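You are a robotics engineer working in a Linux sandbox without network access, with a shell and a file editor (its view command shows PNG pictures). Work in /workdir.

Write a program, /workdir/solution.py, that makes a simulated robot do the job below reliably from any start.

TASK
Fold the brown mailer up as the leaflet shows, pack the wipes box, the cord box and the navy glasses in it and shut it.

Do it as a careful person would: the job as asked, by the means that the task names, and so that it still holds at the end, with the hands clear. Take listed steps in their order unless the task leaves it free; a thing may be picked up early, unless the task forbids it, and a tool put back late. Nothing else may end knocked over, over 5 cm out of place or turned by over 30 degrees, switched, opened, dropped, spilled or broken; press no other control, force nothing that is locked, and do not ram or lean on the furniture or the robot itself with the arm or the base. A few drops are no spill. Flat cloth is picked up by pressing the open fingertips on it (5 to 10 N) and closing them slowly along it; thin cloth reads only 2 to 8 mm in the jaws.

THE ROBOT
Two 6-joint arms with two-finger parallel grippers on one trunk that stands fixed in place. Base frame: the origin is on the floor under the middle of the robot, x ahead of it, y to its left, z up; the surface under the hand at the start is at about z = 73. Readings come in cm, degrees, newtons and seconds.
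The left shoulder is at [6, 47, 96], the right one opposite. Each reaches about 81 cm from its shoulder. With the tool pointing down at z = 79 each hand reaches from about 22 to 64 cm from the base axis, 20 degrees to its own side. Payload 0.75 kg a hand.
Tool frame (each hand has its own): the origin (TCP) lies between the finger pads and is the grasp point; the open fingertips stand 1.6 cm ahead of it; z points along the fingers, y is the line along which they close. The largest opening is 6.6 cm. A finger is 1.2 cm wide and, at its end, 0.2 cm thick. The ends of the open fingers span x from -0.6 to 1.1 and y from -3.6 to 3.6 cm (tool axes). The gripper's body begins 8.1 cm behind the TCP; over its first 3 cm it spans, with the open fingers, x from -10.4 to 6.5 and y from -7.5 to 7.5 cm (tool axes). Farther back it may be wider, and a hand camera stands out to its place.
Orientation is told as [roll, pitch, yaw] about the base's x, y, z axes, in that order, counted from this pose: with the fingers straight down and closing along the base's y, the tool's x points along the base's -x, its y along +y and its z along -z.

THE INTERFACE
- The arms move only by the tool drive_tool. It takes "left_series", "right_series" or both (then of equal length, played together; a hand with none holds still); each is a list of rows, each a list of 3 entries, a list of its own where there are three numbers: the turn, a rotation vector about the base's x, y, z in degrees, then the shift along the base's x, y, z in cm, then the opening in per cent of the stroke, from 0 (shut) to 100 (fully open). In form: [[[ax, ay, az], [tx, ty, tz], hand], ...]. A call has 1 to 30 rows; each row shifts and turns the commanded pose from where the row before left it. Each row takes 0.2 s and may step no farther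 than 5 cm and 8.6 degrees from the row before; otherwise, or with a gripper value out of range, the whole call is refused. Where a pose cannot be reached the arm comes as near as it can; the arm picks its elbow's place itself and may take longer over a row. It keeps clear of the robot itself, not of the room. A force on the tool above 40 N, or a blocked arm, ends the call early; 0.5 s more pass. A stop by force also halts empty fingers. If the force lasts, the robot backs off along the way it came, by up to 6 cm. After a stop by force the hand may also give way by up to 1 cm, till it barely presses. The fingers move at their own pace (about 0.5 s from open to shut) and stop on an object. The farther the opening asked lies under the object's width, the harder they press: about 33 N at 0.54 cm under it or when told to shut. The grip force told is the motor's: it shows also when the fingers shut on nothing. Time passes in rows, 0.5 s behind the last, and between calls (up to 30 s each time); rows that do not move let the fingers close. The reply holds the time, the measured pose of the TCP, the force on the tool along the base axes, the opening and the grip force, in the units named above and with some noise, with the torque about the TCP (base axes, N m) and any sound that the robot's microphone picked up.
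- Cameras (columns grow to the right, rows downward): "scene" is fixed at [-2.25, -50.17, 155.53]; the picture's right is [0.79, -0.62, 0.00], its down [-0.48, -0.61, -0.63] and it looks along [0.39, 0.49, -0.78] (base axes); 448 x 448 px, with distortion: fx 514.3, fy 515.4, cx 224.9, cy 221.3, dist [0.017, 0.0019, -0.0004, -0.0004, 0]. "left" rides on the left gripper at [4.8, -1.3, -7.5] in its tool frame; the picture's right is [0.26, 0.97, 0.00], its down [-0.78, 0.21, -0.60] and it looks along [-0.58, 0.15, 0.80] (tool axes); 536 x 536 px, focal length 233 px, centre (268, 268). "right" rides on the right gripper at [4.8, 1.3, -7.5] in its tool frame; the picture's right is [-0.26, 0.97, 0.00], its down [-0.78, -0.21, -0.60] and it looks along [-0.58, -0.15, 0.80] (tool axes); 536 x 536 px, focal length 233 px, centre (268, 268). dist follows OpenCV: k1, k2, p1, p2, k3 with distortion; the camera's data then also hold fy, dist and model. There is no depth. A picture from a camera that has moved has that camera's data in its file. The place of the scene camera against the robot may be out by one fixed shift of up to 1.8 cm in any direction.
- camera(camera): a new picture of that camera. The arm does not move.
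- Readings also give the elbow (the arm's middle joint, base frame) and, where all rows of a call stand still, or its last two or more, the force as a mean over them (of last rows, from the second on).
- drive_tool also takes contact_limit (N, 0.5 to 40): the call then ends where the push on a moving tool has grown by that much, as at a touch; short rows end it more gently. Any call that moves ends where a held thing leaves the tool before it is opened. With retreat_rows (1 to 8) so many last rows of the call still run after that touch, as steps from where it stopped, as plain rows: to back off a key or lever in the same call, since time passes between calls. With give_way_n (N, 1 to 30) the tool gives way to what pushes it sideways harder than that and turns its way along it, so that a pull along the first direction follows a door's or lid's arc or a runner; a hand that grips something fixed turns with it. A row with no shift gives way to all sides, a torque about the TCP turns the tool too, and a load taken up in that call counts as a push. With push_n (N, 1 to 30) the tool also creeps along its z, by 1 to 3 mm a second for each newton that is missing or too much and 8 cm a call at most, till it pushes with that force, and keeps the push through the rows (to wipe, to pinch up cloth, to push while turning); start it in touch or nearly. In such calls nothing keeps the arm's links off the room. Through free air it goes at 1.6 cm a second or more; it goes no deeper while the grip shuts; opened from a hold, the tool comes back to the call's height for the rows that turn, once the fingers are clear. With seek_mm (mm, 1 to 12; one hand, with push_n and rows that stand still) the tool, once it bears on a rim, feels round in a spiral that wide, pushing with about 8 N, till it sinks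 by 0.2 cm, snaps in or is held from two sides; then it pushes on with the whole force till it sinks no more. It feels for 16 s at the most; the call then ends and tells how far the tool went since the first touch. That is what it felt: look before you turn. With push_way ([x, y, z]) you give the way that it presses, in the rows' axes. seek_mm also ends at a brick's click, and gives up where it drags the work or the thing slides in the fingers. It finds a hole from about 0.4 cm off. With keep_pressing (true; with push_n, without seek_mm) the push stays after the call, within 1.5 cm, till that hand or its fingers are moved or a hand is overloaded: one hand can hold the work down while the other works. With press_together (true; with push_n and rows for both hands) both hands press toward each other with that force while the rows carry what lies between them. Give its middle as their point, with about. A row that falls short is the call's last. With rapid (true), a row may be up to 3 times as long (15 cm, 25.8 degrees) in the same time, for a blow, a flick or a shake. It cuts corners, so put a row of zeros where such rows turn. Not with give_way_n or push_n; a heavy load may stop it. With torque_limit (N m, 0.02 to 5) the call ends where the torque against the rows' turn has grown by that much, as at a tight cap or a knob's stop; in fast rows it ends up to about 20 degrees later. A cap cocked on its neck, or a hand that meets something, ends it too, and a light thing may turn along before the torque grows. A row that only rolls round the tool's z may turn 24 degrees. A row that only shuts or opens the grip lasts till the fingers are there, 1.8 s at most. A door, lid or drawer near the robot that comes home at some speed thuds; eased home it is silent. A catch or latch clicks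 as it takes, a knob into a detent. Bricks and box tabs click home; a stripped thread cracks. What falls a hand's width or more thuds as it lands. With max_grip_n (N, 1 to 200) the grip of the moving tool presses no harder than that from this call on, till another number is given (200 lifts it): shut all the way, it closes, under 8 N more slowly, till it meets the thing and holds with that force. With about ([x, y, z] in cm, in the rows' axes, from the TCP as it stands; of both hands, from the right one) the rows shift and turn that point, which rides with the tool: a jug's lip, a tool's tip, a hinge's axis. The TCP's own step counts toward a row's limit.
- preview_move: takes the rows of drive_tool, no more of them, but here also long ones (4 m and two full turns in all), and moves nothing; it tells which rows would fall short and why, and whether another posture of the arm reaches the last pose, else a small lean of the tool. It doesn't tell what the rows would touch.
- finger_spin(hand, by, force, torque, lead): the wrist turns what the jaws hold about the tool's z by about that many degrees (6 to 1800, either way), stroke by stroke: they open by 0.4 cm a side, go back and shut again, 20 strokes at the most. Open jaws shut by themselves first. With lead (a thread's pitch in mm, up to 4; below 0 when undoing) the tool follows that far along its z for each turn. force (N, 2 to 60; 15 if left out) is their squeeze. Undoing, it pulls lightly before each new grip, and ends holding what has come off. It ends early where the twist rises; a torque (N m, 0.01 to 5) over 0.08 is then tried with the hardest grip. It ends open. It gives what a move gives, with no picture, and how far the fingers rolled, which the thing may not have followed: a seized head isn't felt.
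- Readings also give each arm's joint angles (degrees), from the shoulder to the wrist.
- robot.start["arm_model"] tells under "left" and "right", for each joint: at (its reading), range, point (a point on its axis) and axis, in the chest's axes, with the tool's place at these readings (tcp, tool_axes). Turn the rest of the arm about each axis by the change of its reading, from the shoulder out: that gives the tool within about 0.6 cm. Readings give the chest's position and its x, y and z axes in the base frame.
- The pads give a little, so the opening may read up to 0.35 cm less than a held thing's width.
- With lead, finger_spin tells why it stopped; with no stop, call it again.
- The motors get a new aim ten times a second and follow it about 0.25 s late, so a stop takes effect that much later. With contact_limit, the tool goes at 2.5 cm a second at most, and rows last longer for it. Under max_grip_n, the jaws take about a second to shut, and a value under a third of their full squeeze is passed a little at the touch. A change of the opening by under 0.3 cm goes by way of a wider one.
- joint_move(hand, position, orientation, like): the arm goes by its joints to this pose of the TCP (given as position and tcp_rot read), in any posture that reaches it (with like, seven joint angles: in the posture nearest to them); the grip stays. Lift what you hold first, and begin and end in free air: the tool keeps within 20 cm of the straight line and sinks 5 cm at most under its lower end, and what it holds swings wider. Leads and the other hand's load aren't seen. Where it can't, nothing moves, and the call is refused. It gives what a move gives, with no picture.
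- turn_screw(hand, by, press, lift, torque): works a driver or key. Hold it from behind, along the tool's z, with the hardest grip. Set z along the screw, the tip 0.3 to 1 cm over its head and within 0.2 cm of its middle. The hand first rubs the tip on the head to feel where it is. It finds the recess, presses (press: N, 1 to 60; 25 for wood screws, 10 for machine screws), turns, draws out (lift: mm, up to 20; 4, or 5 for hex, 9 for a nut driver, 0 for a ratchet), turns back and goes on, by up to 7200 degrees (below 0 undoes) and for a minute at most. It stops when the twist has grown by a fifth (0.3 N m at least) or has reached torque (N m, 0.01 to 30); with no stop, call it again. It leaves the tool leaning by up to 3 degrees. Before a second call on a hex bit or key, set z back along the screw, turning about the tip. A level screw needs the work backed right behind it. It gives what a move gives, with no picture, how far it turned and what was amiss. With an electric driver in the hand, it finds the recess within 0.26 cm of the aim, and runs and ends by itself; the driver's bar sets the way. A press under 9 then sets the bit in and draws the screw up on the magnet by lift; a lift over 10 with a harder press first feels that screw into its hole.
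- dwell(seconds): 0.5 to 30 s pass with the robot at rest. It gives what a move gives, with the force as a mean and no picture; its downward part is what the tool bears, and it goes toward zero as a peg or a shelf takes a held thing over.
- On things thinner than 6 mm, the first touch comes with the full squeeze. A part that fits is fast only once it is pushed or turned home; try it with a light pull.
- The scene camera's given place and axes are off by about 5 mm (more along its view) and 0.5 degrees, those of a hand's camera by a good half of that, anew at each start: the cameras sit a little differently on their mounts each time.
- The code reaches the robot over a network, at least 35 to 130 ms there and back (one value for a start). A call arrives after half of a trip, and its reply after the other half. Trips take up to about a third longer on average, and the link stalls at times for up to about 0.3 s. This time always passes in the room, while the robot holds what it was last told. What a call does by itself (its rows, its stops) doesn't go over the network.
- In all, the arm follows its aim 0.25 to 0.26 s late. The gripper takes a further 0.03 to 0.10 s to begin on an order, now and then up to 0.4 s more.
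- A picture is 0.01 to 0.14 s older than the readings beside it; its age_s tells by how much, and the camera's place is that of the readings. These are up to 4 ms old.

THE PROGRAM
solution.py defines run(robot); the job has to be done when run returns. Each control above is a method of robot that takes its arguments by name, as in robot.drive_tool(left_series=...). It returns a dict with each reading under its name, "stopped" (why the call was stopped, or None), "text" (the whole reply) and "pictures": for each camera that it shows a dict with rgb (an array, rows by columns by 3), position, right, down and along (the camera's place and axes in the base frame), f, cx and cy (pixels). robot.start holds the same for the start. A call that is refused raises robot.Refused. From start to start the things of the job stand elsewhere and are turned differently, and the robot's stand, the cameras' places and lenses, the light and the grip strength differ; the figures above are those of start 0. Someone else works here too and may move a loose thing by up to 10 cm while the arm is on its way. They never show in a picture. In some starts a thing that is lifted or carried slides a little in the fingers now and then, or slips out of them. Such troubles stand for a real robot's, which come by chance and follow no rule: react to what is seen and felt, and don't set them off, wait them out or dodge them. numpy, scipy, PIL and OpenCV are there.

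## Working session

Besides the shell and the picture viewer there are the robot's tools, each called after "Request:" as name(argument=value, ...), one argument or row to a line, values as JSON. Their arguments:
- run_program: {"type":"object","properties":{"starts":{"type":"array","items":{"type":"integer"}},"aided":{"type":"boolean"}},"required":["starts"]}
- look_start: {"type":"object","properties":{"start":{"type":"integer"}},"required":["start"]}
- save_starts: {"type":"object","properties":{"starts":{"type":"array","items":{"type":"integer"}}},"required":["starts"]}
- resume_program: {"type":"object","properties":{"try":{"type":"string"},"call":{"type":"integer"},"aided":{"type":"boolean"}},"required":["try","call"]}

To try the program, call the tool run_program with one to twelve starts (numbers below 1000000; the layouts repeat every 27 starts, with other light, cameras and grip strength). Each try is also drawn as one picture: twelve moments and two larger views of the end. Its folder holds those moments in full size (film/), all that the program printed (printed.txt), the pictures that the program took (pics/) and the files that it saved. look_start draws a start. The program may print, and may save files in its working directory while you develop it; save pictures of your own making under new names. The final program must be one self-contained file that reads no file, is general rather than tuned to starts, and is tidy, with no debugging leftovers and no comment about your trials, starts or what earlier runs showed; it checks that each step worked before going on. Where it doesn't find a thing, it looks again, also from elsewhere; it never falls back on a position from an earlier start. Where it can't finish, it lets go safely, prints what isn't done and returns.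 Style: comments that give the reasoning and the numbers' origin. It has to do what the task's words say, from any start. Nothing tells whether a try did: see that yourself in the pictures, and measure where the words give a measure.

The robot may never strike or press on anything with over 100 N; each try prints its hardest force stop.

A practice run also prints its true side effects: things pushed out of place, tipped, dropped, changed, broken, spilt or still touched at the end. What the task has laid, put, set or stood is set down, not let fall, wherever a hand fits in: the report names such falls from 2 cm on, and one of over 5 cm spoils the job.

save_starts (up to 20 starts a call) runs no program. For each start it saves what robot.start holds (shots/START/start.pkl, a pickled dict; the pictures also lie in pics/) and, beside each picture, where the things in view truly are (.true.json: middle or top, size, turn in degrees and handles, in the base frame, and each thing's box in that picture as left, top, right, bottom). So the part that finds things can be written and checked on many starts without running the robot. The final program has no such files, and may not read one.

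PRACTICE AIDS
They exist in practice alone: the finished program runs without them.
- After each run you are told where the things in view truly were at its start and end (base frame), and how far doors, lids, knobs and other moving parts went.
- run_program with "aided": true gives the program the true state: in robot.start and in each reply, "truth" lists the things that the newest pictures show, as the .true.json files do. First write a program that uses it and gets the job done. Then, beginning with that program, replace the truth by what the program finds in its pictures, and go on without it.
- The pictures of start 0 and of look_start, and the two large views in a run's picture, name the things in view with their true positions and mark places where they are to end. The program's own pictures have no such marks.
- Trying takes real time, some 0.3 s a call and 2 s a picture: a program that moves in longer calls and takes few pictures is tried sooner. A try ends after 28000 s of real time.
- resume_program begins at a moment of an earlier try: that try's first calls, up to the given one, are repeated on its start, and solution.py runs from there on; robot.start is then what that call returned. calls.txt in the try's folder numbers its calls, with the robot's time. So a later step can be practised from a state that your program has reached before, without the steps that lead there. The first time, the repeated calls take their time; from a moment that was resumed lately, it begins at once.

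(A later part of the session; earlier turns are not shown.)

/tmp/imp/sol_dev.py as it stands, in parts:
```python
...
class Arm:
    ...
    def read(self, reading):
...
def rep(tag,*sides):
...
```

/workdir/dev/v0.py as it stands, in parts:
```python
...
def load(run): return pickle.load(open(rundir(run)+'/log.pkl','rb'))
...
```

Request:
run_program(
  starts=[124,125,126,127,128,129],
  aided=true,
)

```text
start 124: the program ran to its end; ended at 1238 s after 581 calls; force stops 0; side effects: none; picture: runs/088_start124/film.png
truly, at the start (base frame, cm): brown mailer middle [31.2, 5.3, 73.1], turned -98.0 degrees; wipes box middle [52.5, -21.2, 73.8], turned -75.0 degrees; brown mailer inside top [31.6, 5.3, 73.3], turned -98.0 degrees; cord box middle [50.0, 30.8, 73.8], turned -130.0 degrees; navy glasses middle [30.5, -26.8, 74.3], turned -22.0 degrees; brown mailer left back ear middle [40.8, 15.9, 73.1], turned to 0.0 degrees (shut 90.0, open 0.0); brown mailer left outer wall middle [32.9, 18.2, 73.1], turned to -0.0 degrees (shut 90.0, open 0.0); brown mailer left wall top middle [33.4, 21.7, 73.1], turned to -0.0 degrees (shut 90.0, open 0.0); brown mailer left lid wing middle [48.9, 14.0, 73.1], turned to 0.0 degrees (shut 90.0, open 0.0); brown mailer back wall middle [39.4, 4.2, 73.1], turned to -0.0 degrees (shut 90.0, open 0.0); brown mailer left inner wall middle [33.8, 25.0, 73.1], turned to -0.0 degrees (shut 90.0, open 0.0); brown mailer right inner wall middle [28.6, -14.4, 73.1], turned to -0.0 degrees (shut 90.0, open 0.0); brown mailer right wall top middle [29.0, -11.0, 73.1], turned to -0.0 degrees (shut 90.0, open 0.0); brown mailer left front ear middle [24.7, 18.0, 73.1], turned to -0.0 degrees (shut 90.0,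 open 0.0); brown mailer right outer wall middle [29.5, -7.6, 73.1], turned to -0.0 degrees (shut 90.0, open 0.0); brown mailer lid middle [47.5, 3.1, 73.1], turned to -0.0 degrees (shut 90.0, open 0.0)
truly, at the end (base frame, cm): brown mailer right wall top middle [39.8, -7.2, 79.4], turned to 92.2 degrees (shut 90.0, open 0.0); brown mailer left wall top middle [39.8, 11.9, 79.4], turned to 92.3 degrees (shut 90.0, open 0.0); brown mailer right lid wing middle [39.8, -6.3, 77.1], turned to 92.4 degrees (shut 90.0, open 0.0); brown mailer left lid wing middle [39.9, 10.9, 77.1], turned to 93.4 degrees (shut 90.0, open 0.0); brown mailer right outer wall middle [39.8, -7.5, 76.3], turned to 89.6 degrees (shut 90.0, open 0.0); brown mailer left outer wall middle [39.8, 12.2, 76.3], turned to 89.6 degrees (shut 90.0, open 0.0); brown mailer right inner wall middle [39.8, -6.8, 76.4], turned to 87.1 degrees (shut 90.0, open 0.0); brown mailer left inner wall middle [39.8, 11.5, 76.4], turned to 87.1 degrees (shut 90.0, open 0.0); brown mailer lid middle [39.8, 2.4, 79.4], turned to 89.4 degrees (shut 90.0, open 0.0); brown mailer tuck flap middle [34.9, 2.4, 76.5], turned to 90.1 degrees (shut 90.0, open 0.0); brown mailer back wall middle [44.9, 2.3, 76.3], turned to 91.1 degrees (shut 90.0, open 0.0); brown mailer front wall middle [34.6, 2.4, 76.3], turned to 88.6 degrees (shut 90.0, open 0.0); sun stick middle [26.3, -41.5, 74.2], turned -94.0 degrees; orange sunglasses middle [34.6, -44.9, 73.9], turned -87.0 degrees; blue tray middle [49.5, -45.0, 74.7], turned -90.0 degrees; leaflet middle [74.1, 1.2, 86.3], turned -90.0 degrees
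truly, parts that move: brown mailer left back ear turns from 90 (shut) to 0 (open) degrees: 0 at the start, -77 to 157.8 on the way, 89.5 at the end; brown mailer left outer wall turns from 90 (shut) to 0 (open) degrees: -0 at the start, -0.1 to 90.4 on the way, 89.6 at the end; brown mailer left wall top turns from 90 (shut) to 0 (open) degrees: -0 at the start, -0.3 to 98.7 on the way, 92.3 at the end; brown mailer left lid wing turns from 90 (shut) to 0 (open) degrees: 0 at the start, 0 to 172 on the way, 93.4 at the end; brown mailer back wall turns from 90 (shut) to 0 (open) degrees: -0 at the start, -0 to 162.3 on the way, 91.1 at the end; brown mailer left inner wall turns from 90 (shut) to 0 (open) degrees: -0 at the start, -0.1 to 109.3 on the way, 87.1 at the end; brown mailer right inner wall turns from 90 (shut) to 0 (open) degrees: -0 at the start, -0 to 109.2 on the way, 87.1 at the end; brown mailer right wall top turns from 90 (shut) to 0 (open) degrees: -0 at the start, -1 to 98.5 on the way, 92.2 at the end
END 1238s real 2038s; shut_lid(-1,) 1

start 125: the program ran to its end; ended at 1282 s after 613 calls; force stops 1, the hardest at 40 N; side effects: none; picture: runs/088_start125/film.png
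truly, at the start (base frame, cm): brown mailer middle [23.3, 1.8, 73.1], turned -82.0 degrees; wipes box middle [43.7, -27.0, 73.8], turned 149.0 degrees; brown mailer inside top [23.7, 1.9, 73.3], turned -82.0 degrees; cord box middle [48.7, 18.2, 73.8], turned -164.0 degrees; navy glasses middle [28.1, -29.1, 74.3], turned 24.0 degrees; navy glasses left temple middle [28.2, -28.1, 73.2], turned to 85.0 degrees (shut 85.0, open 0.0); navy glasses right temple middle [27.3, -28.5, 73.8], turned to 87.6 degrees (shut 88.0, open 0.0); blue tray middle [44.5, -50.0, 74.7], turned -90.0 degrees; brown mailer back wall middle [31.6, 3.0, 73.1], turned to -0.0 degrees (shut 90.0, open 0.0); brown mailer right inner wall middle [26.2, -17.9, 73.1], turned to -0.0 degrees (shut 90.0, open 0.0); brown mailer left back ear middle [29.7, 14.6, 73.1], turned to 0.0 degrees (shut 90.0, open 0.0); orange sunglasses middle [29.6, -49.9, 73.9], turned -87.0 degrees; brown mailer left outer wall middle [21.5, 14.7, 73.1], turned to -0.0 degrees (shut 90.0, open 0.0); brown mailer right lid wing middle [41.2, -6.7, 73.1], turned to 0.0 degrees (shut 90.0, open 0.0); brown mailer lid middle [39.6, 4.2, 73.1], turned to -0.0 degrees (shut 90.0, open 0.0); brown mailer right back ear middle [33.1, -8.7, 73.1], turned to 0.0 degrees (shut 90.0, open 0.0)
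truly, at the end (base frame, cm): brown mailer right wall top middle [38.8, -6.2, 79.4], turned to 93.7 degrees (shut 90.0, open 0.0); brown mailer left wall top middle [39.6, 12.9, 79.4], turned to 93.7 degrees (shut 90.0, open 0.0); brown mailer right lid wing middle [38.9, -5.2, 77.2], turned to 93.6 degrees (shut 90.0, open 0.0); brown mailer right outer wall middle [38.8, -6.5, 76.3], turned to 89.6 degrees (shut 90.0, open 0.0); brown mailer left lid wing middle [39.5, 11.9, 77.2], turned to 94.0 degrees (shut 90.0, open 0.0); brown mailer left outer wall middle [39.6, 13.2, 76.3], turned to 89.6 degrees (shut 90.0, open 0.0); brown mailer left inner wall middle [39.5, 12.5, 76.3], turned to 85.6 degrees (shut 90.0, open 0.0); brown mailer lid middle [39.2, 3.4, 79.5], turned to 88.0 degrees (shut 90.0, open 0.0); brown mailer tuck flap middle [34.3, 3.6, 76.8], turned to 91.3 degrees (shut 90.0, open 0.0); brown mailer back wall middle [44.3, 3.2, 76.3], turned to 91.2 degrees (shut 90.0, open 0.0); brown mailer front wall middle [33.9, 3.6, 76.3], turned to 86.6 degrees (shut 90.0, open 0.0); leaflet middle [71.2, -4.6, 86.3], turned -89.0 degrees; blue tray middle [44.5, -50.0, 74.7], turned -90.0 degrees; orange sunglasses middle [29.6, -49.9, 73.9], turned -87.0 degrees; sun stick middle [21.3, -46.5, 74.2], turned -94.0 degrees
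truly, parts that move: navy glasses left temple turns from 85 (shut) to 0 (open) degrees: 85 at the start, 84.6 to 85 on the way, 85 at the end; navy glasses right temple turns from 88 (shut) to 0 (open) degrees: 87.6 at the start, 87.4 to 87.7 on the way, 87.6 at the end; brown mailer back wall turns from 90 (shut) to 0 (open) degrees: -0 at the start, -0 to 161.9 on the way, 91.2 at the end; brown mailer right inner wall turns from 90 (shut) to 0 (open) degrees: -0 at the start, -0.3 to 109.4 on the way, 85.6 at the end; brown mailer left back ear turns from 90 (shut) to 0 (open) degrees: 0 at the start, -75.7 to 161.5 on the way, 89.5 at the end; brown mailer left outer wall turns from 90 (shut) to 0 (open) degrees: -0 at the start, -0.1 to 90.4 on the way, 89.6 at the end; brown mailer right lid wing turns from 90 (shut) to 0 (open) degrees: 0 at the start, -1.2 to 172 on the way, 93.6 at the end; brown mailer lid turns from 90 (shut) to 0 (open) degrees: -0 at the start, -47.5 to 91.4 on the way, 88 at the end
END 1282s real 2098s; halted ! lift_side(1,) 1

start 126: the program ran to its end; ended at 1207 s after 550 calls; force stops 0; side effects: none; picture: runs/088_start126/film.png
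truly, at the start (base frame, cm): brown mailer middle [30.8, -4.6, 73.1], turned -65.0 degrees; wipes box middle [56.8, -35.0, 73.8], turned -42.0 degrees; brown mailer inside top [31.1, -4.5, 73.3], turned -65.0 degrees; cord box middle [58.6, 22.0, 73.8], turned 28.0 degrees; navy glasses middle [40.5, -37.5, 74.3], turned -15.0 degrees; brown mailer right inner wall middle [39.2, -22.6, 73.1], turned to -0.0 degrees (shut 90.0, open 0.0); navy glasses right temple middle [40.2, -36.5, 73.8], turned to 87.6 degrees (shut 88.0, open 0.0); brown mailer right wall top middle [37.8, -19.6, 73.1], turned to -0.0 degrees (shut 90.0, open 0.0); navy glasses left temple middle [41.2, -36.7, 73.2], turned to 85.0 degrees (shut 85.0, open 0.0); brown mailer right outer wall middle [36.3, -16.4, 73.1], turned to -0.0 degrees (shut 90.0, open 0.0); brown mailer right front ear middle [28.4, -18.8, 73.1], turned to -0.0 degrees (shut 90.0, open 0.0); brown mailer right back ear middle [43.2, -11.8, 73.1], turned to 0.0 degrees (shut 90.0, open 0.0); brown mailer left outer wall middle [25.2, 7.1, 73.1], turned to -0.0 degrees (shut 90.0, open 0.0); brown mailer left back ear middle [33.1, 9.5, 73.1], turned to 0.0 degrees (shut 90.0, open 0.0); brown mailer left wall top middle [23.7, 10.3, 73.1], turned to -0.0 degrees (shut 90.0, open 0.0); brown mailer left inner wall middle [22.3, 13.3, 73.1], turned to -0.0 degrees (shut 90.0, open 0.0)
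truly, at the end (base frame, cm): brown mailer left wall top middle [42.2, 9.9, 79.4], turned to 94.6 degrees (shut 90.0, open 0.0); brown mailer right wall top middle [42.6, -9.1, 79.4], turned to 94.3 degrees (shut 90.0, open 0.0); brown mailer left outer wall middle [42.2, 10.3, 76.3], turned to 89.6 degrees (shut 90.0, open 0.0); brown mailer left lid wing middle [42.3, 8.9, 76.9], turned to 96.8 degrees (shut 90.0, open 0.0); brown mailer left front ear middle [39.0, 9.9, 76.3], turned to 89.5 degrees (shut 90.0, open 0.0); brown mailer left inner wall middle [42.2, 9.6, 76.3], turned to 84.7 degrees (shut 90.0, open 0.0); brown mailer right outer wall middle [42.6, -9.4, 76.3], turned to 89.6 degrees (shut 90.0, open 0.0); brown mailer right lid wing middle [42.7, -8.2, 76.9], turned to 92.2 degrees (shut 90.0, open 0.0); brown mailer right front ear middle [39.4, -9.2, 76.3], turned to 89.6 degrees (shut 90.0, open 0.0); brown mailer right inner wall middle [42.6, -8.7, 76.3], turned to 85.0 degrees (shut 90.0, open 0.0); brown mailer lid middle [42.4, 0.4, 79.2], turned to 91.4 degrees (shut 90.0, open 0.0); brown mailer tuck flap middle [37.5, 0.3, 76.2], turned to 88.0 degrees (shut 90.0, open 0.0); brown mailer front wall middle [37.0, 0.3, 76.3], turned to 85.0 degrees (shut 90.0, open 0.0); brown mailer back wall middle [47.5, 0.5, 76.3], turned to 91.2 degrees (shut 90.0, open 0.0); leaflet middle [75.1, -3.5, 86.3], turned -93.0 degrees; sun stick middle [26.3, -51.5, 74.2], turned -94.0 degrees
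truly, parts that move: brown mailer right inner wall turns from 90 (shut) to 0 (open) degrees: -0 at the start, -0.1 to 109.6 on the way, 85 at the end; navy glasses right temple turns from 88 (shut) to 0 (open) degrees: 87.6 at the start, 87.5 to 87.7 on the way, 87.6 at the end; brown mailer right wall top turns from 90 (shut) to 0 (open) degrees: -0 at the start, -0 to 98.7 on the way, 94.3 at the end; navy glasses left temple turns from 85 (shut) to 0 (open) degrees: 85 at the start, 84.8 to 85 on the way, 85 at the end; brown mailer right outer wall turns from 90 (shut) to 0 (open) degrees: -0 at the start, -0.1 to 90.3 on the way, 89.6 at the end; brown mailer right front ear turns from 90 (shut) to 0 (open) degrees: -0 at the start, -75.7 to 172 on the way, 89.6 at the end; brown mailer right back ear turns from 90 (shut) to 0 (open) degrees: 0 at the start, -75.8 to 163.2 on the way, 89.5 at the end; brown mailer left outer wall turns from 90 (shut) to 0 (open) degrees: -0 at the start, -0.4 to 90.3 on the way, 89.6 at the end
END 1207s real 1982s;

start 127: the program ran to its end; ended at 1209 s after 567 calls; force stops 0; side effects: none; picture: runs/088_start127/film.png
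truly, at the start (base frame, cm): brown mailer middle [36.2, 0.2, 73.1], turned -59.0 degrees; wipes box middle [62.2, -20.8, 73.8], turned -98.0 degrees; brown mailer inside top [36.5, 0.4, 73.3], turned -59.0 degrees; cord box middle [53.9, 32.4, 73.8], turned -155.0 degrees; navy glasses middle [40.0, -29.0, 74.3], turned 27.0 degrees; brown mailer right front ear middle [35.3, -14.1, 73.1], turned to -0.0 degrees (shut 90.0, open 0.0); navy glasses right temple middle [39.2, -28.5, 73.8], turned to 87.6 degrees (shut 88.0, open 0.0); navy glasses left temple middle [40.0, -28.0, 73.2], turned to 85.0 degrees (shut 85.0, open 0.0); brown mailer right wall top middle [44.7, -13.9, 73.1], turned to -0.0 degrees (shut 90.0, open 0.0); brown mailer right inner wall middle [46.5, -16.8, 73.1], turned to -0.0 degrees (shut 90.0, open 0.0); brown mailer right outer wall middle [42.9, -10.9, 73.1], turned to -0.0 degrees (shut 90.0, open 0.0); brown mailer front wall middle [29.1, -4.1, 73.1], turned to 0.0 degrees (shut 90.0, open 0.0); brown mailer left outer wall middle [29.5, 11.3, 73.1], turned to -0.0 degrees (shut 90.0, open 0.0); brown mailer left back ear middle [37.1, 14.5, 73.1], turned to 0.0 degrees (shut 90.0, open 0.0); brown mailer left wall top middle [27.7, 14.3, 73.1], turned to -0.0 degrees (shut 90.0, open 0.0); brown mailer right back ear middle [49.2, -5.7, 73.1], turned to 0.0 degrees (shut 90.0, open 0.0)
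truly, at the end (base frame, cm): brown mailer left wall top middle [38.8, 11.0, 79.4], turned to 94.4 degrees (shut 90.0, open 0.0); brown mailer right wall top middle [39.3, -8.1, 79.4], turned to 94.1 degrees (shut 90.0, open 0.0); brown mailer left outer wall middle [38.8, 11.3, 76.3], turned to 89.6 degrees (shut 90.0, open 0.0); brown mailer right outer wall middle [39.3, -8.4, 76.3], turned to 89.6 degrees (shut 90.0, open 0.0); brown mailer left lid wing middle [38.9, 9.8, 76.9], turned to 97.3 degrees (shut 90.0, open 0.0); brown mailer right lid wing middle [39.4, -7.2, 76.9], turned to 92.5 degrees (shut 90.0, open 0.0); brown mailer left inner wall middle [38.8, 10.6, 76.3], turned to 84.9 degrees (shut 90.0, open 0.0); brown mailer right front ear middle [36.1, -8.2, 76.3], turned to 89.4 degrees (shut 90.0, open 0.0); brown mailer right inner wall middle [39.3, -7.7, 76.3], turned to 85.3 degrees (shut 90.0, open 0.0); brown mailer left front ear middle [35.6, 10.9, 76.3], turned to 89.4 degrees (shut 90.0, open 0.0); brown mailer lid middle [39.1, 1.4, 79.2], turned to 91.4 degrees (shut 90.0, open 0.0); brown mailer back wall middle [44.1, 1.6, 76.3], turned to 91.2 degrees (shut 90.0, open 0.0); brown mailer tuck flap middle [34.1, 1.3, 76.2], turned to 88.0 degrees (shut 90.0, open 0.0); brown mailer front wall middle [33.6, 1.3, 76.3], turned to 84.9 degrees (shut 90.0, open 0.0); sun stick middle [31.3, -41.5, 74.2], turned -94.0 degrees; orange sunglasses middle [39.6, -44.9, 73.9], turned -87.0 degrees
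truly, parts that move: brown mailer right front ear turns from 90 (shut) to 0 (open) degrees: -0 at the start, -74.7 to 172 on the way, 89.4 at the end; navy glasses right temple turns from 88 (shut) to 0 (open) degrees: 87.6 at the start, 87.4 to 87.7 on the way, 87.6 at the end; navy glasses left temple turns from 85 (shut) to 0 (open) degrees: 85 at the start, 84.7 to 85 on the way, 85 at the end; brown mailer right wall top turns from 90 (shut) to 0 (open) degrees: -0 at the start, -1.1 to 99.6 on the way, 94.1 at the end; brown mailer right inner wall turns from 90 (shut) to 0 (open) degrees: -0 at the start, -0 to 109.7 on the way, 85.3 at the end; brown mailer right outer wall turns from 90 (shut) to 0 (open) degrees: -0 at the start, -0.5 to 90.4 on the way, 89.6 at the end; brown mailer front wall turns from 90 (shut) to 0 (open) degrees: 0 at the start, 0 to 160.2 on the way, 84.9 at the end; brown mailer left outer wall turns from 90 (shut) to 0 (open) degrees: -0 at the start, -0.1 to 90.4 on the way, 89.6 at the end
END 1209s real 1995s;

start 128: the program ran to its end; ended at 1263 s after 584 calls; force stops 0; side effects: none; picture: runs/088_start128/film.png
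truly, at the start (base frame, cm): brown mailer middle [32.7, 4.1, 73.1], turned -59.0 degrees; wipes box middle [56.0, -20.4, 73.8], turned 2.0 degrees; brown mailer inside top [33.0, 4.3, 73.3], turned -59.0 degrees; cord box middle [47.3, 30.8, 73.8], turned -144.0 degrees; navy glasses middle [31.4, -23.0, 74.3], turned 32.0 degrees; brown mailer back wall middle [39.9, 8.3, 73.1], turned to -0.0 degrees (shut 90.0, open 0.0); brown mailer left back ear middle [33.7, 18.4, 73.1], turned to 0.0 degrees (shut 90.0, open 0.0); brown mailer lid middle [46.8, 12.5, 73.1], turned to -0.0 degrees (shut 90.0, open 0.0); brown mailer left lid wing middle [41.2, 21.9, 73.1], turned to 0.0 degrees (shut 90.0, open 0.0); brown mailer left outer wall middle [26.1, 15.3, 73.1], turned to -0.0 degrees (shut 90.0, open 0.0); brown mailer tuck flap middle [53.5, 16.5, 73.1], turned to -0.0 degrees (shut 90.0, open 0.0); brown mailer right front ear middle [31.7, -10.2, 73.1], turned to -0.0 degrees (shut 90.0, open 0.0); brown mailer left wall top middle [24.3, 18.3, 73.1], turned to -0.0 degrees (shut 90.0, open 0.0); brown mailer right outer wall middle [39.3, -7.1, 73.1], turned to -0.0 degrees (shut 90.0, open 0.0); brown mailer right wall top middle [41.1, -10.1, 73.1], turned to -0.0 degrees (shut 90.0, open 0.0); brown mailer right back ear middle [45.7, -1.9, 73.1], turned to 0.0 degrees (shut 90.0, open 0.0)
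truly, at the end (base frame, cm): brown mailer right wall top middle [39.5, -6.4, 79.4], turned to 93.6 degrees (shut 90.0, open 0.0); brown mailer left wall top middle [39.1, 12.7, 79.4], turned to 92.6 degrees (shut 90.0, open 0.0); brown mailer right lid wing middle [39.6, -5.5, 77.0], turned to 92.2 degrees (shut 90.0, open 0.0); brown mailer right outer wall middle [39.6, -6.7, 76.3], turned to 89.6 degrees (shut 90.0, open 0.0); brown mailer right inner wall middle [39.5, -6.0, 76.3], turned to 85.7 degrees (shut 90.0, open 0.0); brown mailer right front ear middle [36.4, -6.4, 76.3], turned to 89.4 degrees (shut 90.0, open 0.0); brown mailer left lid wing middle [39.2, 11.7, 77.0], turned to 93.7 degrees (shut 90.0, open 0.0); brown mailer left outer wall middle [39.1, 13.0, 76.3], turned to 89.6 degrees (shut 90.0, open 0.0); brown mailer left inner wall middle [39.1, 12.3, 76.4], turned to 86.8 degrees (shut 90.0, open 0.0); brown mailer left front ear middle [35.9, 12.6, 76.3], turned to 89.6 degrees (shut 90.0, open 0.0); brown mailer lid middle [39.3, 3.1, 79.3], turned to 90.2 degrees (shut 90.0, open 0.0); brown mailer tuck flap middle [34.4, 3.0, 76.4], turned to 89.2 degrees (shut 90.0, open 0.0); brown mailer back wall middle [44.4, 3.3, 76.3], turned to 91.2 degrees (shut 90.0, open 0.0); brown mailer front wall middle [33.9, 3.0, 76.3], turned to 85.0 degrees (shut 90.0, open 0.0); orange sunglasses middle [34.6, -39.9, 73.9], turned -87.0 degrees; sun stick middle [26.3, -36.5, 74.2], turned -94.0 degrees
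truly, parts that move: brown mailer back wall turns from 90 (shut) to 0 (open) degrees: -0 at the start, -0 to 162 on the way, 91.2 at the end; brown mailer left back ear turns from 90 (shut) to 0 (open) degrees: 0 at the start, -75.7 to 158.8 on the way, 89.5 at the end; brown mailer lid turns from 90 (shut) to 0 (open) degrees: -0 at the start, -46.8 to 91.4 on the way, 90.2 at the end; brown mailer left lid wing turns from 90 (shut) to 0 (open) degrees: 0 at the start, 0 to 172 on the way, 93.7 at the end; brown mailer left outer wall turns from 90 (shut) to 0 (open) degrees: -0 at the start, -0.1 to 90.2 on the way, 89.6 at the end; brown mailer tuck flap turns from 90 (shut) to 0 (open) degrees: -0 at the start, -1.2 to 125.6 on the way, 89.2 at the end; brown mailer right front ear turns from 90 (shut) to 0 (open) degrees: -0 at the start, -75.5 to 172 on the way, 89.4 at the end; brown mailer left wall top turns from 90 (shut) to 0 (open) degrees: -0 at the start, -0.9 to 98.8 on the way, 92.6 at the end
END 1262s real 2038s;

start 129: the program ran to its end; ended at 1301 s after 608 calls; force stops 0; side effects: none; picture: runs/088_start129/film.png
truly, at the start (base frame, cm): brown mailer middle [27.1, -0.9, 73.1], turned -107.0 degrees; wipes box middle [54.3, -26.0, 73.8], turned -55.0 degrees; brown mailer inside top [27.5, -1.0, 73.3], turned -107.0 degrees; cord box middle [54.0, 27.2, 73.8], turned 122.0 degrees; navy glasses middle [31.2, -33.4, 74.3], turned 30.0 degrees; brown mailer left back ear middle [38.4, 7.9, 73.1], turned to 0.0 degrees (shut 90.0, open 0.0); brown mailer left lid wing middle [46.1, 4.8, 73.1], turned to 0.0 degrees (shut 90.0, open 0.0); brown mailer left outer wall middle [31.0, 11.5, 73.1], turned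 to -0.0 degrees (shut 90.0, open 0.0); brown mailer left wall top middle [32.0, 14.8, 73.1], turned to -0.0 degrees (shut 90.0, open 0.0); brown mailer left inner wall middle [33.0, 18.1, 73.1], turned to -0.0 degrees (shut 90.0, open 0.0); brown mailer back wall middle [35.1, -3.4, 73.1], turned to -0.0 degrees (shut 90.0, open 0.0); brown mailer lid middle [42.8, -5.8, 73.1], turned to -0.0 degrees (shut 90.0, open 0.0); brown mailer left front ear middle [22.8, 12.7, 73.1], turned to -0.0 degrees (shut 90.0, open 0.0); brown mailer tuck flap middle [50.3, -8.0, 73.1], turned to -0.0 degrees (shut 90.0, open 0.0); brown mailer front wall middle [19.2, 1.5, 73.1], turned to 0.0 degrees (shut 90.0, open 0.0); brown mailer right lid wing middle [39.6, -16.3, 73.1], turned to 0.0 degrees (shut 90.0, open 0.0)
truly, at the end (base frame, cm): brown mailer right wall top middle [37.4, -9.2, 79.4], turned to 93.9 degrees (shut 90.0, open 0.0); brown mailer left wall top middle [38.5, 9.8, 79.4], turned to 93.8 degrees (shut 90.0, open 0.0); brown mailer right lid wing middle [37.5, -8.3, 77.2], turned to 92.6 degrees (shut 90.0, open 0.0); brown mailer left lid wing middle [38.4, 8.9, 77.2], turned to 91.0 degrees (shut 90.0, open 0.0); brown mailer right outer wall middle [37.4, -9.5, 76.3], turned to 89.6 degrees (shut 90.0, open 0.0); brown mailer left outer wall middle [38.5, 10.1, 76.3], turned to 89.6 degrees (shut 90.0, open 0.0); brown mailer lid middle [38.0, 0.3, 79.5], turned to 88.2 degrees (shut 90.0, open 0.0); brown mailer tuck flap middle [33.1, 0.6, 76.7], turned to 91.4 degrees (shut 90.0, open 0.0); brown mailer back wall middle [43.0, 0.0, 76.3], turned to 91.2 degrees (shut 90.0, open 0.0); brown mailer front wall middle [32.7, 0.6, 76.3], turned to 89.0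 degrees (shut 90.0, open 0.0); leaflet middle [70.2, 2.2, 86.3], turned -90.0 degrees; orange sunglasses middle [29.6, -49.9, 73.9], turned -87.0 degrees; sun stick middle [21.3, -46.5, 74.2], turned -94.0 degrees; blue tray middle [44.5, -50.0, 74.7], turned -90.0 degrees
truly, parts that move: brown mailer left back ear turns from 90 (shut) to 0 (open) degrees: 0 at the start, -75.5 to 160.8 on the way, 89.5 at the end; brown mailer left lid wing turns from 90 (shut) to 0 (open) degrees: 0 at the start, -0.7 to 172 on the way, 91 at the end; brown mailer left outer wall turns from 90 (shut) to 0 (open) degrees: -0 at the start, -0.1 to 90.4 on the way, 89.6 at the end; brown mailer left wall top turns from 90 (shut) to 0 (open) degrees: -0 at the start, -0.2 to 98.6 on the way, 93.8 at the end; brown mailer left inner wall turns from 90 (shut) to 0 (open) degrees: -0 at the start, -0.1 to 109.3 on the way, 85.6 at the end; brown mailer back wall turns from 90 (shut) to 0 (open) degrees: -0 at the start, -0 to 161.9 on the way, 91.2 at the end; brown mailer lid turns from 90 (shut) to 0 (open) degrees: -0 at the start, -46.9 to 91.6 on the way, 88.2 at the end; brown mailer left front ear turns from 90 (shut) to 0 (open) degrees: -0 at the start, -74 to 172 on the way, 89.5 at the end
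END 1301s real 2129s; shut_lid(-1,) 1 shut_lid(-1,) 2 shut_lid(-1,) 3
```

```bash
cd /workdir && cp out/solution_086.py solution.py; for s in 125 129 126; do echo "=== $s"; awk '/== square_wing/{f=1} f' runs/088_start$s/rep.txt | cut -c1-260 | head -26; done
```

```text
=== 125
576 == square_wing(-1,) 0 t1202 |
581 pinch: r p[-0.3 -7.9 9.7] e[-0. 0.1 0.1] F[-1 -2 1] g0.17 |
582 squared: r p[-0.4 -8.4 9.7] e[-0.1 0.1 0. ] F[0 3 0] g0.17 | M(40.2,3.8,-0.2) wR=94
584 left: r p[-3.1 -16.2 12.1] e[0. 0. 0.] F[0 2 -2] g2.98 |
592 look fit0.86 err(-0.1,0.0,-0) tL-4 iL+4 tR-4 iR+4: |
592 == shut_lid(-1,) 0 t1242 |
596 held: l p[-1.6 9.5 7.3] e[0.1 0.1 -0.2] F[-1 1 19] g4.6 |
598 look fit0.86 err(-0.1,-0.0,-0) tL-4 iL+4 tR-4 iR+4: |
601 112: r p[-0.7 -0.9 9.9] e[0. 0.1 0.1] F[-6 -3 3] g6.04 | l=51 t=113
  # 602 ['stopped in row 18 (right hand): the held thing left the tool; the commanded pose is now the measured one']
603 entered: r p[-1.2 -1.1 8.5] e[1. -0.1 0.7] F[-2 2 5] g4.24 | l=58 t=131 wL=94
604 76: r p[-2.5 -1.7 8.6] e[1. -0.7 0.5] F[-1 -4 4] g6.0 | M(39.8,3.4,-2.1) l=71 t=102
606 shut: r p[-2.7 -1.7 7.5] e[1. -0.7 0.5] F[-1 -3 10] g5.97 | l=91 t=88
613 look fit0.90 err(-0.1,0.0,-0) iL+4 wL+40 iR+4: | M(39.6,3.3,-2.1) l=88 t=91
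613 END: |
=== 129
536 == square_wing(-1,) 0 t1144 |
541 pinch: r p[-0.3 -7.9 9.8] e[-0. 0. -0.] F[0 0 0] g0.19 | wR=102
542 squared: r p[-0.4 -8.5 9.8] e[-0.1 0. 0. ] F[1 3 0] g0.19 | wR=93
544 left: r p[-2.9 -16.4 12.2] e[0. 0. 0.] F[1 2 -2] g2.99 |
552 look fit0.86 err(-0.1,0.0,-0) tL-4 iL+5 tR-5 iR+5: |
552 == shut_lid(-1,) 0 t1186 |
555 held: l p[-1.7 9.3 7.3] e[0. -0. -0.2] F[-1 2 17] g4.58 | M(38.9,1.2,0.4)
557 look fit0.85 err(0.0,0.0,0) tL-4 iL+4 tR-5 iR+5: |
559 112: r p[-0.8 -0.9 9.7] e[-0. 0.1 -0.1] F[-6 -4 2] g6.06 | l=52 t=114
  # 560 ['stopped in row 15 (right hand): the held thing left the tool; the commanded pose is now the measured one']
  # 561 ['stopped in row 2 (right hand): the held thing left the tool; the commanded pose is now the measured one']
  # 562 ['stopped in row 2 (right hand): the held thing left the tool; the commanded pose is now the measured one']
563 entered: r p[-0.8 -1.2 8.9] e[1.4 -0.2 1.1] F[3 0 4] g3.55 | M(38.6,1.0,-1.5) t=142
564 76: r p[-2.7 -1.3 8.9] e[0.9 -0.3 0.8] F[-1 -5 5] g6.0 | M(38.4,0.9,-2.9) f=89 l=68 t=104
566 shut: r p[-3. -1.1 7.6] e[0.7 -0.1 0.6] F[2 1 5] g5.99 | l=91 t=88
573 look fit0.88 err(-0.1,0.1,-0) t-7 iL+4 iR+5: | l=80 t=98
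573 == shut_lid(-1,) 1 t1225 |
575 shut: r p[-3.7 -1. 7.5] e[0. 0. 0.5] F[-3 -6 20] g5.94 | l=92 t=88
582 look fit0.88 err(-0.0,0.0,-0) t-6 iL+5 iR+4: | M(38.2,0.9,-2.7) l=80 t=98
590 look fit0.89 err(-0.0,0.0,-0) t-6 iL+5 iR+5: |
590 == shut_lid(-1,) 2 t1261 |
592 shut: r p[-3.8 -1. 7.4] e[-0.1 0. 0.5] F[-4 -7 21] g5.82 | l=92 t=88
599 look fit0.88 err(-0.1,0.0,-0) t-5 iL+5 iR+5: | M(38.2,0.8,-2.8) l=84 t=95
599 == shut_lid(-1,) 3 t1280 |
601 shut: r p[-3.7 -1. 7.4] e[0.1 -0. 0.5] F[-3 -5 23] g5.92 | l=92 t=88
608 look fit0.88 err(-0.0,0.0,-0) iL+5 iR+5: | M(38.1,0.6,-2.8) l=88 t=91
=== 126
516 == square_wing(-1,) 0 t1129 |
520 pinch: r p[-0.1 -8. 9.7] e[0.1 -0. 0. ] F[-1 -1 0] g0.2 | wR=101
521 squared: r p[-0.4 -8.5 9.7] e[-0.1 0.1 -0.1] F[0 3 0] g0.2 | wR=92
523 left: r p[-3. -16.2 12.3] e[0. 0. 0.] F[0 2 -1] g2.99 |
531 look fit0.86 err(0.0,0.0,-0) tL-5 iL+5 tR-5 iR+5: |
531 == shut_lid(-1,) 0 t1168 |
534 held: l p[-1.6 9.3 7.4] e[0.1 -0.1 -0.1] F[-1 0 16] g4.59 |
536 look fit0.88 err(0.0,-0.0,0) tL-5 iL+5 tR-5 iR+5: |
539 112: r p[-0.4 -1. 10.1] e[0.3 0. 0.2] F[-5 -3 2] g6.05 | M(41.9,0.2,1.6) l=51 t=102
540 entered: r p[-1.3 -1. 8.6] e[0.8 -0. 0.7] F[-1 -2 7] g4.39 | l=62 t=113 wL=103
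541 76: r p[-3.1 -1.6 7.8] e[0.3 -0.6 -0.5] F[0 -4 3] g6.05 | f=85 l=85 t=94 wL=97
543 shut: r p[-3.2 -1.4 7.3] e[0.4 -0.4 0.3] F[-2 -6 14] g5.95 | M(41.7,0.3,0.8) l=92 t=88
550 look fit0.88 err(-0.0,0.0,0) f+4 iL+5 iR+5: |
550 END: |
```

```bash
cd /workdir && for s in 70 72; do echo "=== $s"; awk '/== shut_lid/{f=1} f' runs/085_start$s/rep.txt | cut -c1-260 | head -12; done; cat dev/calls.py | head -30
```

```text
=== 70
552 == shut_lid(-1,) 0 t1139 |
555 held: l p[-1.6 9.1 7.5] e[0.1 -0.2 0. ] F[0 0 17] g4.58 |
557 look fit0.87 err(-0.0,-0.0,0) tL-5 iL+5 tR-5 iR+5: |
559 112: r p[-0.9 -1. 9.7] e[-0.2 -0. -0.1] F[-6 -2 4] g6.03 | l=53 t=111
560 entered: r p[-1.7 -1. 8.4] e[0.5 -0. 0.6] F[-4 -3 8] g4.45 | M(40.1,2.8,2.1) l=64 t=115 wL=102
561 76: r p[-3.1 -1.5 7.6] e[0.4 -0.5 -0.6] F[0 -2 3] g6.01 | M(40.0,2.7,1.3) l=87 t=92 wL=97
563 shut: r p[-3.3 -1.4 7.5] e[0.4 -0.4 0.5] F[-4 -7 18] g5.88 | M(39.8,2.8,0.7) l=92 t=88
570 look fit0.89 err(-0.1,0.1,0) iL+6 tR-5 iR+5: |
570 END: |
=== 72
527 == shut_lid(-1,) 0 t1096 |
531 held: l p[-1.5 9.2 7.4] e[0.2 -0.1 -0.1] F[-1 -1 17] g4.58 |
533 look fit0.86 err(0.1,-0.0,0) tL-5 iL+5 iR+12: |
536 112: r p[-1. -0.8 9.9] e[-0.3 0.2 0.1] F[-5 -2 4] g6.06 | l=52 t=109
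  # 537 ['stopped in row 20 (right hand): the held thing left the tool; the commanded pose is now the measured one']
  # 538 ['stopped in row 1 (right hand): the held thing left the tool; the commanded pose is now the measured one']
539 entered: r p[-1.8 -0.9 8.5] e[0.4 0.1 0.7] F[-3 -2 2] g4.13 | M(40.2,-1.2,2.6) l=64 t=113
540 76: r p[-2.8 -1.2 8.8] e[0.7 -0.2 0.6] F[-1 -3 4] g6.03 | l=73 t=101
542 shut: r p[-3.4 -0.9 7.4] e[0.3 0.1 0.4] F[1 1 4] g6.03 | M(39.8,-0.9,1.8) l=91 t=88
549 look fit0.87 err(0.0,0.0,-0) iL+5 wL+32 iR+11: |
549 END: |
# calls.py RUN a b : per call truth + hand state
exec(open('/workdir/dev/v0.py').read())
R=Run(sys.argv[1]); a,b=int(sys.argv[2]),int(sys.argv[3]); t=None; old=None
for r in R.L:
    T={q['name']:q for q in r.get('truth') or []}
    if 'brown mailer' in T or t: t=true_mailer(T,t)
    if a<=r['n']<=b and r['kind']!='camera':
        o=f"{r['n']} t{r['time_s']:.0f}"
        f0,f1=R.frame; c=rot_z(f1[2]-f0[2])@(t.centre-vec(*f0[:2],73))+vec(*f1[:2],73); m=Mailer(*c[:2],t.yaw+f1[2]-f0[2],t.angles)
        for k in SIDES:
            arm=Arm(k,r); arm.miscount=R.A[k]['miscount']; p=arm.pose()
            o+=f" {arm.name[0]}{((p.tip-m.centre)@m.axes).round(1)} F{(arm.force@m.axes).round().astype(int)}"
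        print(' '.join((o+' '+show(m,old)+f" tilt{T.get('brown mailer',{}).get('tilt')}").split()).replace('[ ','[')); old=m
```

```bash
cd /workdir && for s in 124 128 127; do echo "=== $s"; awk '/== shut_lid/{f=1} f' runs/088_start$s/rep.txt | grep -v "^  #" | cut -c1-200 | head -12; done; echo; for r in 084 085; do for d in runs/${r}_start*; do [ -f $d/rep.txt ] && echo "$(basename $d) $(grep -m1 ' entered' $d/rep.txt | sed 's/.*e\[/e[/' | sed 's/M([^)]*)//' | cut -c1-90)"; done; done
```

```text
=== 124
550 == shut_lid(-1,) 0 t1176 |
554 held: l p[-1.7 9.3 7.3] e[0. -0. -0.1] F[-2 2 18] g4.54 | beL=90 feL=90
556 look fit0.85 err(-0.0,-0.0,0) : |
559 112: r p[-0.9 -1. 9.6] e[-0.1 0. -0.2] F[-5 -4 3] g6.05 | l=51 t=113
561 entered: r p[-1.3 -1.4 8.3] e[0.9 -0.4 0.6] F[0 1 3] g4.21 | M(40.4,2.6,-0.1) l=61 t=132 wL=93
562 76: r p[-2.6 -1.6 8.5] e[1. -0.6 0.4] F[-1 -4 5] g5.98 | M(40.0,2.4,-0.1) l=74 t=102
564 shut: r p[-2.8 -1.6 7.6] e[0.9 -0.6 0.6] F[-1 -3 10] g5.94 | l=91 t=88
571 look fit0.88 err(-0.1,0.1,-0) t-6 tL+5 tR+5: | l=83 t=96
571 == shut_lid(-1,) 1 t1217 |
574 shut: r p[-3.8 -1. 7.5] e[-0. -0. 0.6] F[-3 -4 18] g5.83 | l=92 t=88
581 look fit0.88 err(-0.1,0.1,-0) tL+5 tR+5: | M(39.9,2.3,-0.1) l=89 t=90
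581 END: |
=== 128
565 == shut_lid(-1,) 0 t1223 |
568 held: l p[-1.7 9.4 7.3] e[0. 0.1 -0.2] F[-2 0 16] g4.58 |
570 look fit0.88 err(-0.0,0.1,0) tR-4 iR+4: |
572 112: r p[-0.7 -1.1 9.6] e[0.1 -0.1 -0.2] F[-4 -3 4] g6.08 | l=51 t=116
574 entered: r p[-1. -1.1 8.7] e[1.2 -0.1 0.9] F[1 0 3] g4.17 | M(39.8,3.1,1.8) l=59 t=126 wL=94
575 76: r p[-2.8 -1.2 8.8] e[0.8 -0.2 0.6] F[-1 -4 5] g6.04 | M(39.4,3.1,1.5) f=85 l=72 t=100
577 shut: r p[-3.2 -1.3 7.4] e[0.5 -0.3 0.4] F[0 -2 6] g6.03 | M(39.1,3.0,0.7) l=91 t=88
584 look fit0.88 err(-0.1,0.1,0) tL+5 wL+39 iR+12: |
584 END: |
=== 127
548 == shut_lid(-1,) 0 t1170 |
552 held: l p[-1.7 9.3 7.5] e[-0. -0.1 -0. ] F[-2 -1 18] g4.59 |
554 look fit0.87 err(0.1,-0.0,0) iL+4 iR+13: |
556 112: r p[-0.9 -1. 9.6] e[-0.1 0. -0.1] F[-5 -2 3] g6.06 | l=51 t=112
557 entered: r p[-1.9 -1. 8.2] e[0.3 0. 0.5] F[-3 -1 6] g4.48 | M(39.6,1.2,1.4) l=64 t=116
558 76: r p[-3.3 -1.5 7.6] e[0.2 -0.5 -0.6] F[-1 -2 3] g5.99 | f=85 l=86 t=93
560 shut: r p[-3.4 -1.3 7.3] e[0.3 -0.3 0.4] F[-2 -6 17] g5.84 | M(39.6,1.4,1.6) l=92 t=88
567 look fit0.88 err(-0.0,0.0,-0) l-4 iL+5 iR+12: |
567 END: |

084_start59 e[0.6 0.1 0.6] F[-2 -2 6] g4.42 |  l=64 t=115 wL=102
084_start60 e[0.5 0. 0.7] F[-4 -3 7] g4.47 |  l=63 t=115
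084_start61 e[0.5 -0. 0.6] F[-1 -1 6] g4.34 |  l=64 t=115
084_start62 e[0.6 -0.1 0.6] F[-3 -2 6] g4.49 |  l=63 t=115 wL=99
084_start63 e[0.7 -0.2 0.8] F[-2 -2 6] g4.46 |  l=63
084_start64 e[0.7 0. 0.7] F[-3 0 3] g4.24 |  l=68 t=104
084_start65 e[0.2 0. -0.1] F[-2 1 4] g4.34 |  l=77 t=105
084_start66 e[0.5 -0. 0.4] F[-2 0 6] g4.41 |  l=66 t=115
084_start67 
084_start68 e[0.7 -0.1 0.6] F[-1 0 4] g4.42 |  l=64
084_start69 e[0.5 0. 0.4] F[-3 -3 7] g4.49 | l=67 t=115 feL=90
084_start76 e[0.4 -0.1 0.5] F[-3 -3 7] g4.45 |  l=64
085_start70 e[0.5 -0. 0.6] F[-4 -3 8] g4.45 |  l=64 t=115 wL=102
085_start71 e[0.5 0.1 0.7] F[-3 -3 8] g4.39 |  l=64 wL=116
085_start72 e[0.4 0.1 0.7] F[-3 -2 2] g4.13 |  l=64 t=113
085_start73 e[0.1 0.1 0.2] F[-2 0 2] g4.3 |  l=71 t=105
085_start74 e[0.7 -0.3 0.4] F[-3 -3 6] g4.37 |  l=65 t=115
085_start75 e[0.3 0.1 0.8] F[-2 0 1] g4.18 |  l=68
085_start77 e[0.6 0.1 0.7] F[-3 -2 5] g4.37 |  l=62 t=115
085_start78 e[0.4 0.1 0.3] F[-3 -3 5] g4.42 |  l=68 wL=112
085_start79 e[0.4 0.4 1. ] F[-2 2 2] g4.38 |  l=59 wL=113
085_start80 e[0.4 -0. 0.4] F[-4 -2 7] g4.48 | l=66 t=115
085_start91 e[0.4 0. 0.5] F[-1 -2 5] g4.38 |  l=67 t=115
085_start94 e[0.5 -0.1 0.9] F[-3 -3 7] g4.43 |  l=60 t=115 wL=102
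```

```bash
cd /workdir && sed -n 1,75p src/b_model.py
```

```text
# ---------------------------------------------------------------- the mailer
# Its own axes: u toward the lid, v to the left, z up, from the middle of the base on the table.
# The outlines were measured on pictures of the flat blank.

TABLE = 73.0
CARD = 0.3
HALF_DEPTH, HALF_WIDTH = 5.15, 9.83     # the base's creases
WALL = 6.3                              # from a wall's foot crease to its top
EAR_CREASE, WING_CREASE, TUCK_CREASE = 9.48, 8.7, 21.41
SIDE_END = 22.9                         # the free edge of an inner wall

# A panel hangs on its parent by a crease that lies `at` from the middle in the direction `out`.
Panel = namedtuple("Panel", "parent out at outline")


def cut_blank():
    def box(u0, u1, v):
        return np.array([(u0, -v), (u1, -v), (u1, v), (u0, v)], float)

    panels = {
        # The base's angle is how far the lid's weight tips the whole blank backward.
        "base": Panel(None, -X, -HALF_DEPTH, box(-HALF_DEPTH, HALF_DEPTH, HALF_WIDTH)),
        "front": Panel("base", -X, HALF_DEPTH, box(-11.47, -HALF_DEPTH, EAR_CREASE)),
        "back": Panel("base", X, HALF_DEPTH, box(HALF_DEPTH, 11.45, EAR_CREASE)),
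        "lid": Panel("back", X, 11.45, box(11.45, TUCK_CREASE, WING_CREASE)),
        "tuck": Panel("lid", X, TUCK_CREASE, np.array([
            (TUCK_CREASE, -8.25), (25.3, -8.25), (26.55, -7.7), (27.08, -6.3),
            (27.08, 6.3), (26.55, 7.7), (25.3, 8.25), (TUCK_CREASE, 8.25)])),
    }
    ear = np.array([(5.45, EAR_CREASE), (11.25, EAR_CREASE), (11.12, 11.7), (9.68, 14.25), (5.45, 14.25)])
    for side in SIDES:
        for name, parent, at, outline in (
                ("back ear", "back", EAR_CREASE, ear),
                ("front ear", "front", EAR_CREASE, ear[::-1] * (-1, 1)),
                ("outer", "base", HALF_WIDTH, [(-5.28, HALF_WIDTH), (5.28, HALF_WIDTH), (5.28, 16.12), (-5.28, 16.12)]),
                ("top", ("outer", side), 16.12, [(-4.85, 16.12), (4.85, 16.12), (4.85, 16.82), (-4.85, 16.82)]),
                ("inner", ("top", side), 16.82, [(-4.85, 16.82), (4.85, 16.82), (4.58, SIDE_END), (-4.58, SIDE_END)]),
                ("wing", "lid", WING_CREASE, [(11.7, WING_CREASE), (20.8, WING_CREASE), (18.83, 14.07),
                                              (15.95, 14.07), (13.9, 12.67), (12.35, 10.85)])):
            panels[name, side] = Panel(parent, Y * side, at, (np.array(outline) * (1, side))[::side])
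    return panels


PANELS = cut_blank()
SLABS = {name: np.array([(*corner, z) for corner in panel.outline for z in (0, CARD)])
         for name, panel in PANELS.items()}


@cache
def borders(name):
    """The outward normal of each edge of a panel, and the edge's distance from the origin."""
    outline = PANELS[name].outline
    edges = np.roll(outline, -1, 0) - outline
    normals = edges[:, ::-1] * (1, -1) / np.linalg.norm(edges, axis=1)[:, None]
    return normals, (outline * normals).sum(1, keepdims=True)


def beyond(name, points):
    """How far points of the flat blank lie outside a panel; below zero within it."""
    normals, distances = borders(name)
    return (normals @ points[:, :2].T - distances).max(0)


def strip(side):
    """The three panels that are rolled into a side wall."""
    return ("outer", side), ("top", side), ("inner", side)


class Mailer:
    """Where the mailer lies, and how far each crease is folded."""

    def __init__(self, x, y, yaw, angles=None):
        self.centre, self.yaw, self.axes = vec(x, y, TABLE), yaw, rot_z(yaw)
```

```bash
cd /workdir && grep -n "FIRMEST =\|TRIES =" src/*.py; grep -n "def save" -A8 dev/wrap.py dev/tr.py | head -30; grep -n "def restore" -A10 dev/wrap.py; grep -n "states\[" -B3 -A3 dev/wrap.py | head -30
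```

```text
src/d_1hands.py:7:TRIES, FIRMEST = 6, 3           # how often a step is tried, and up to which try it is done more firmly
dev/wrap.py:28:    def save(s):
dev/wrap.py-29-        pickle.dump(s.log,open('log.pkl','wb')); pickle.dump(s.states,open('states.pkl','wb')); pickle.dump((s.frame,s.looks),open('looks.pkl','wb')); open('rep.txt','w').write('\n'.join(s.lines)+'\n')
dev/wrap.py-30-SPY=None
dev/wrap.py-31-def flat(m): return m and (*m.centre[:2],m.yaw,dict(m.angles))
dev/wrap.py-32-def snap():
dev/wrap.py-33-    j=SPY.job
dev/wrap.py-34-    SPY.states[SPY.n]=zlib.compress(pickle.dumps(({k:{**a.__dict__,'goal':tuple(a.goal)} for k,a in j.arms.items()},flat(j.mailer),flat(SPY.true),SPY.frame,j.ground and j.ground.__dict__,
dev/wrap.py-35-        {t.name:tuple(p) for t,p in j.places.items()},{k:v for k,v in j.__dict__.items() if k not in('rig','arms','mailer','ground','places','seen','source')})))
dev/wrap.py-36-def restore(j):
36:def restore(j):
37-    if 'STATE' not in globals(): return False
38-    A,M,T,SPY.frame,G,P,O=pickle.loads(zlib.decompress(base64.b64decode(STATE)))
39-    for k in A: j.arms[k].__dict__.update(A[k]); j.arms[k].goal=Pose(*j.arms[k].goal)
40-    j.mailer=j.seen=Mailer(*M); j.__dict__.update(O); j.places={t:Place(*P[t.name]) for t in THINGS if t.name in P}
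41-    if T: SPY.true=true_mailer(SPY.cur,Mailer(*T))
42-    if G: j.ground=Ground.__new__(Ground); j.ground.__dict__.update(G)
43-    return True
44-def rep(tag,*sides):
45-    tag=re.sub(r"Thing\(name=|, size.*?berth.*?\)\)|, array\(\[\[(.|\n)*\]\].*\)(?=\))|np.float64|array|, <<run.*?0x\w+>",'',tag)
46-    m=SPY.job.mailer or Mailer(0,0,0); c,M=m.centre,m.axes; o=f'{SPY.n} {tag}:'
31-def flat(m): return m and (*m.centre[:2],m.yaw,dict(m.angles))
32-def snap():
33-    j=SPY.job
34:    SPY.states[SPY.n]=zlib.compress(pickle.dumps(({k:{**a.__dict__,'goal':tuple(a.goal)} for k,a in j.arms.items()},flat(j.mailer),flat(SPY.true),SPY.frame,j.ground and j.ground.__dict__,
35-        {t.name:tuple(p) for t,p in j.places.items()},{k:v for k,v in j.__dict__.items() if k not in('rig','arms','mailer','ground','places','seen','source')})))
36-def restore(j):
37-    if 'STATE' not in globals(): return False
```

```bash
cd /workdir && cat > dev/s43.py <<'E'
import pickle,zlib,glob,re,sys
for d in sorted(glob.glob('runs/08[458]_start*'))+sorted(glob.glob('runs/089_start*')):
    try: S=pickle.load(open(d+'/states.pkl','rb')); R=open(d+'/rep.txt').read()
    except Exception: continue
    o=[]
    for m in re.finditer(r'^(\d+) == (square_wing|shut_lid)\(-1,\) 0',R,re.M):
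        n=int(m[1])
        if n in S:
            s=pickle.loads(zlib.decompress(S[n])); M,T=s[1][3],s[2][3]
            o.append(f"{m[2][:2]}@{n} R {M['wing',-1]:.1f}/{T['wing',-1]:.1f} L {M['wing',1]:.1f}/{T['wing',1]:.1f}")
    if o: print(d[5:].replace('_start','_'),'; '.join(o))
E
python3 dev/s43.py
```

```text
084_59 sh@610 R 100.4/103.2 L 95.0/96.3
084_60 sh@633 R 100.8/103.2 L 94.7/94.4
084_61 sh@570 R 99.5/103.3 L 96.5/97.9
084_62 sh@552 R 99.6/103.2 L 95.3/96.1
084_63 sh@554 R 100.8/103.2 L 96.3/96.7
084_64 sh@647 R 101.0/103.2 L 96.7/96.6
084_65 sh@538 R 100.8/103.3 L 96.5/97.0
084_66 sh@545 R 99.8/103.3 L 91.1/90.9
084_68 sh@539 R 100.3/103.3 L 97.1/97.8
084_69 sh@567 R 101.0/103.3 L 95.3/96.0
084_76 sh@542 R 100.6/103.3 L 97.9/97.7
085_70 sh@552 R 99.8/103.3 L 95.2/97.0
085_71 sh@571 R 100.0/103.3 L 95.2/96.1
085_72 sh@527 R 100.3/103.2 L 94.6/96.9
085_73 sh@534 R 100.0/103.3 L 95.9/97.4
085_74 sh@563 R 101.3/103.3 L 97.2/97.6
085_75 sh@534 R 100.0/103.3 L 96.6/97.3
085_77 sh@591 R 100.0/103.2 L 95.2/96.4
085_78 sh@591 R 100.5/103.3 L 95.2/96.4
085_79 sh@531 R 101.1/103.3 L 97.1/97.5
085_80 sh@552 R 101.4/103.3 L 96.2/95.8
085_91 sh@601 R 100.6/103.3 L 94.9/95.4
085_94 sh@556 R 99.4/103.2 L 95.1/96.4
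088_124 sq@536 R 101.1/103.2 L 95.6/97.1; sh@550 R 89.7/92.4 L 95.4/97.0
088_125 sq@576 R 101.8/103.2 L 95.9/96.6; sh@592 R 91.3/93.6 L 95.2/96.6
088_126 sq@516 R 101.2/103.3 L 95.2/96.7; sh@531 R 89.8/92.2 L 94.9/96.7
088_127 sq@534 R 101.4/103.3 L 95.6/97.4; sh@548 R 90.9/92.5 L 95.1/97.4
088_128 sq@550 R 101.7/103.3 L 96.1/96.8; sh@565 R 90.1/92.2 L 95.8/96.8
088_129 sq@536 R 101.9/103.3 L 90.6/91.0; sh@552 R 90.1/92.6 L 89.8/91.0
```

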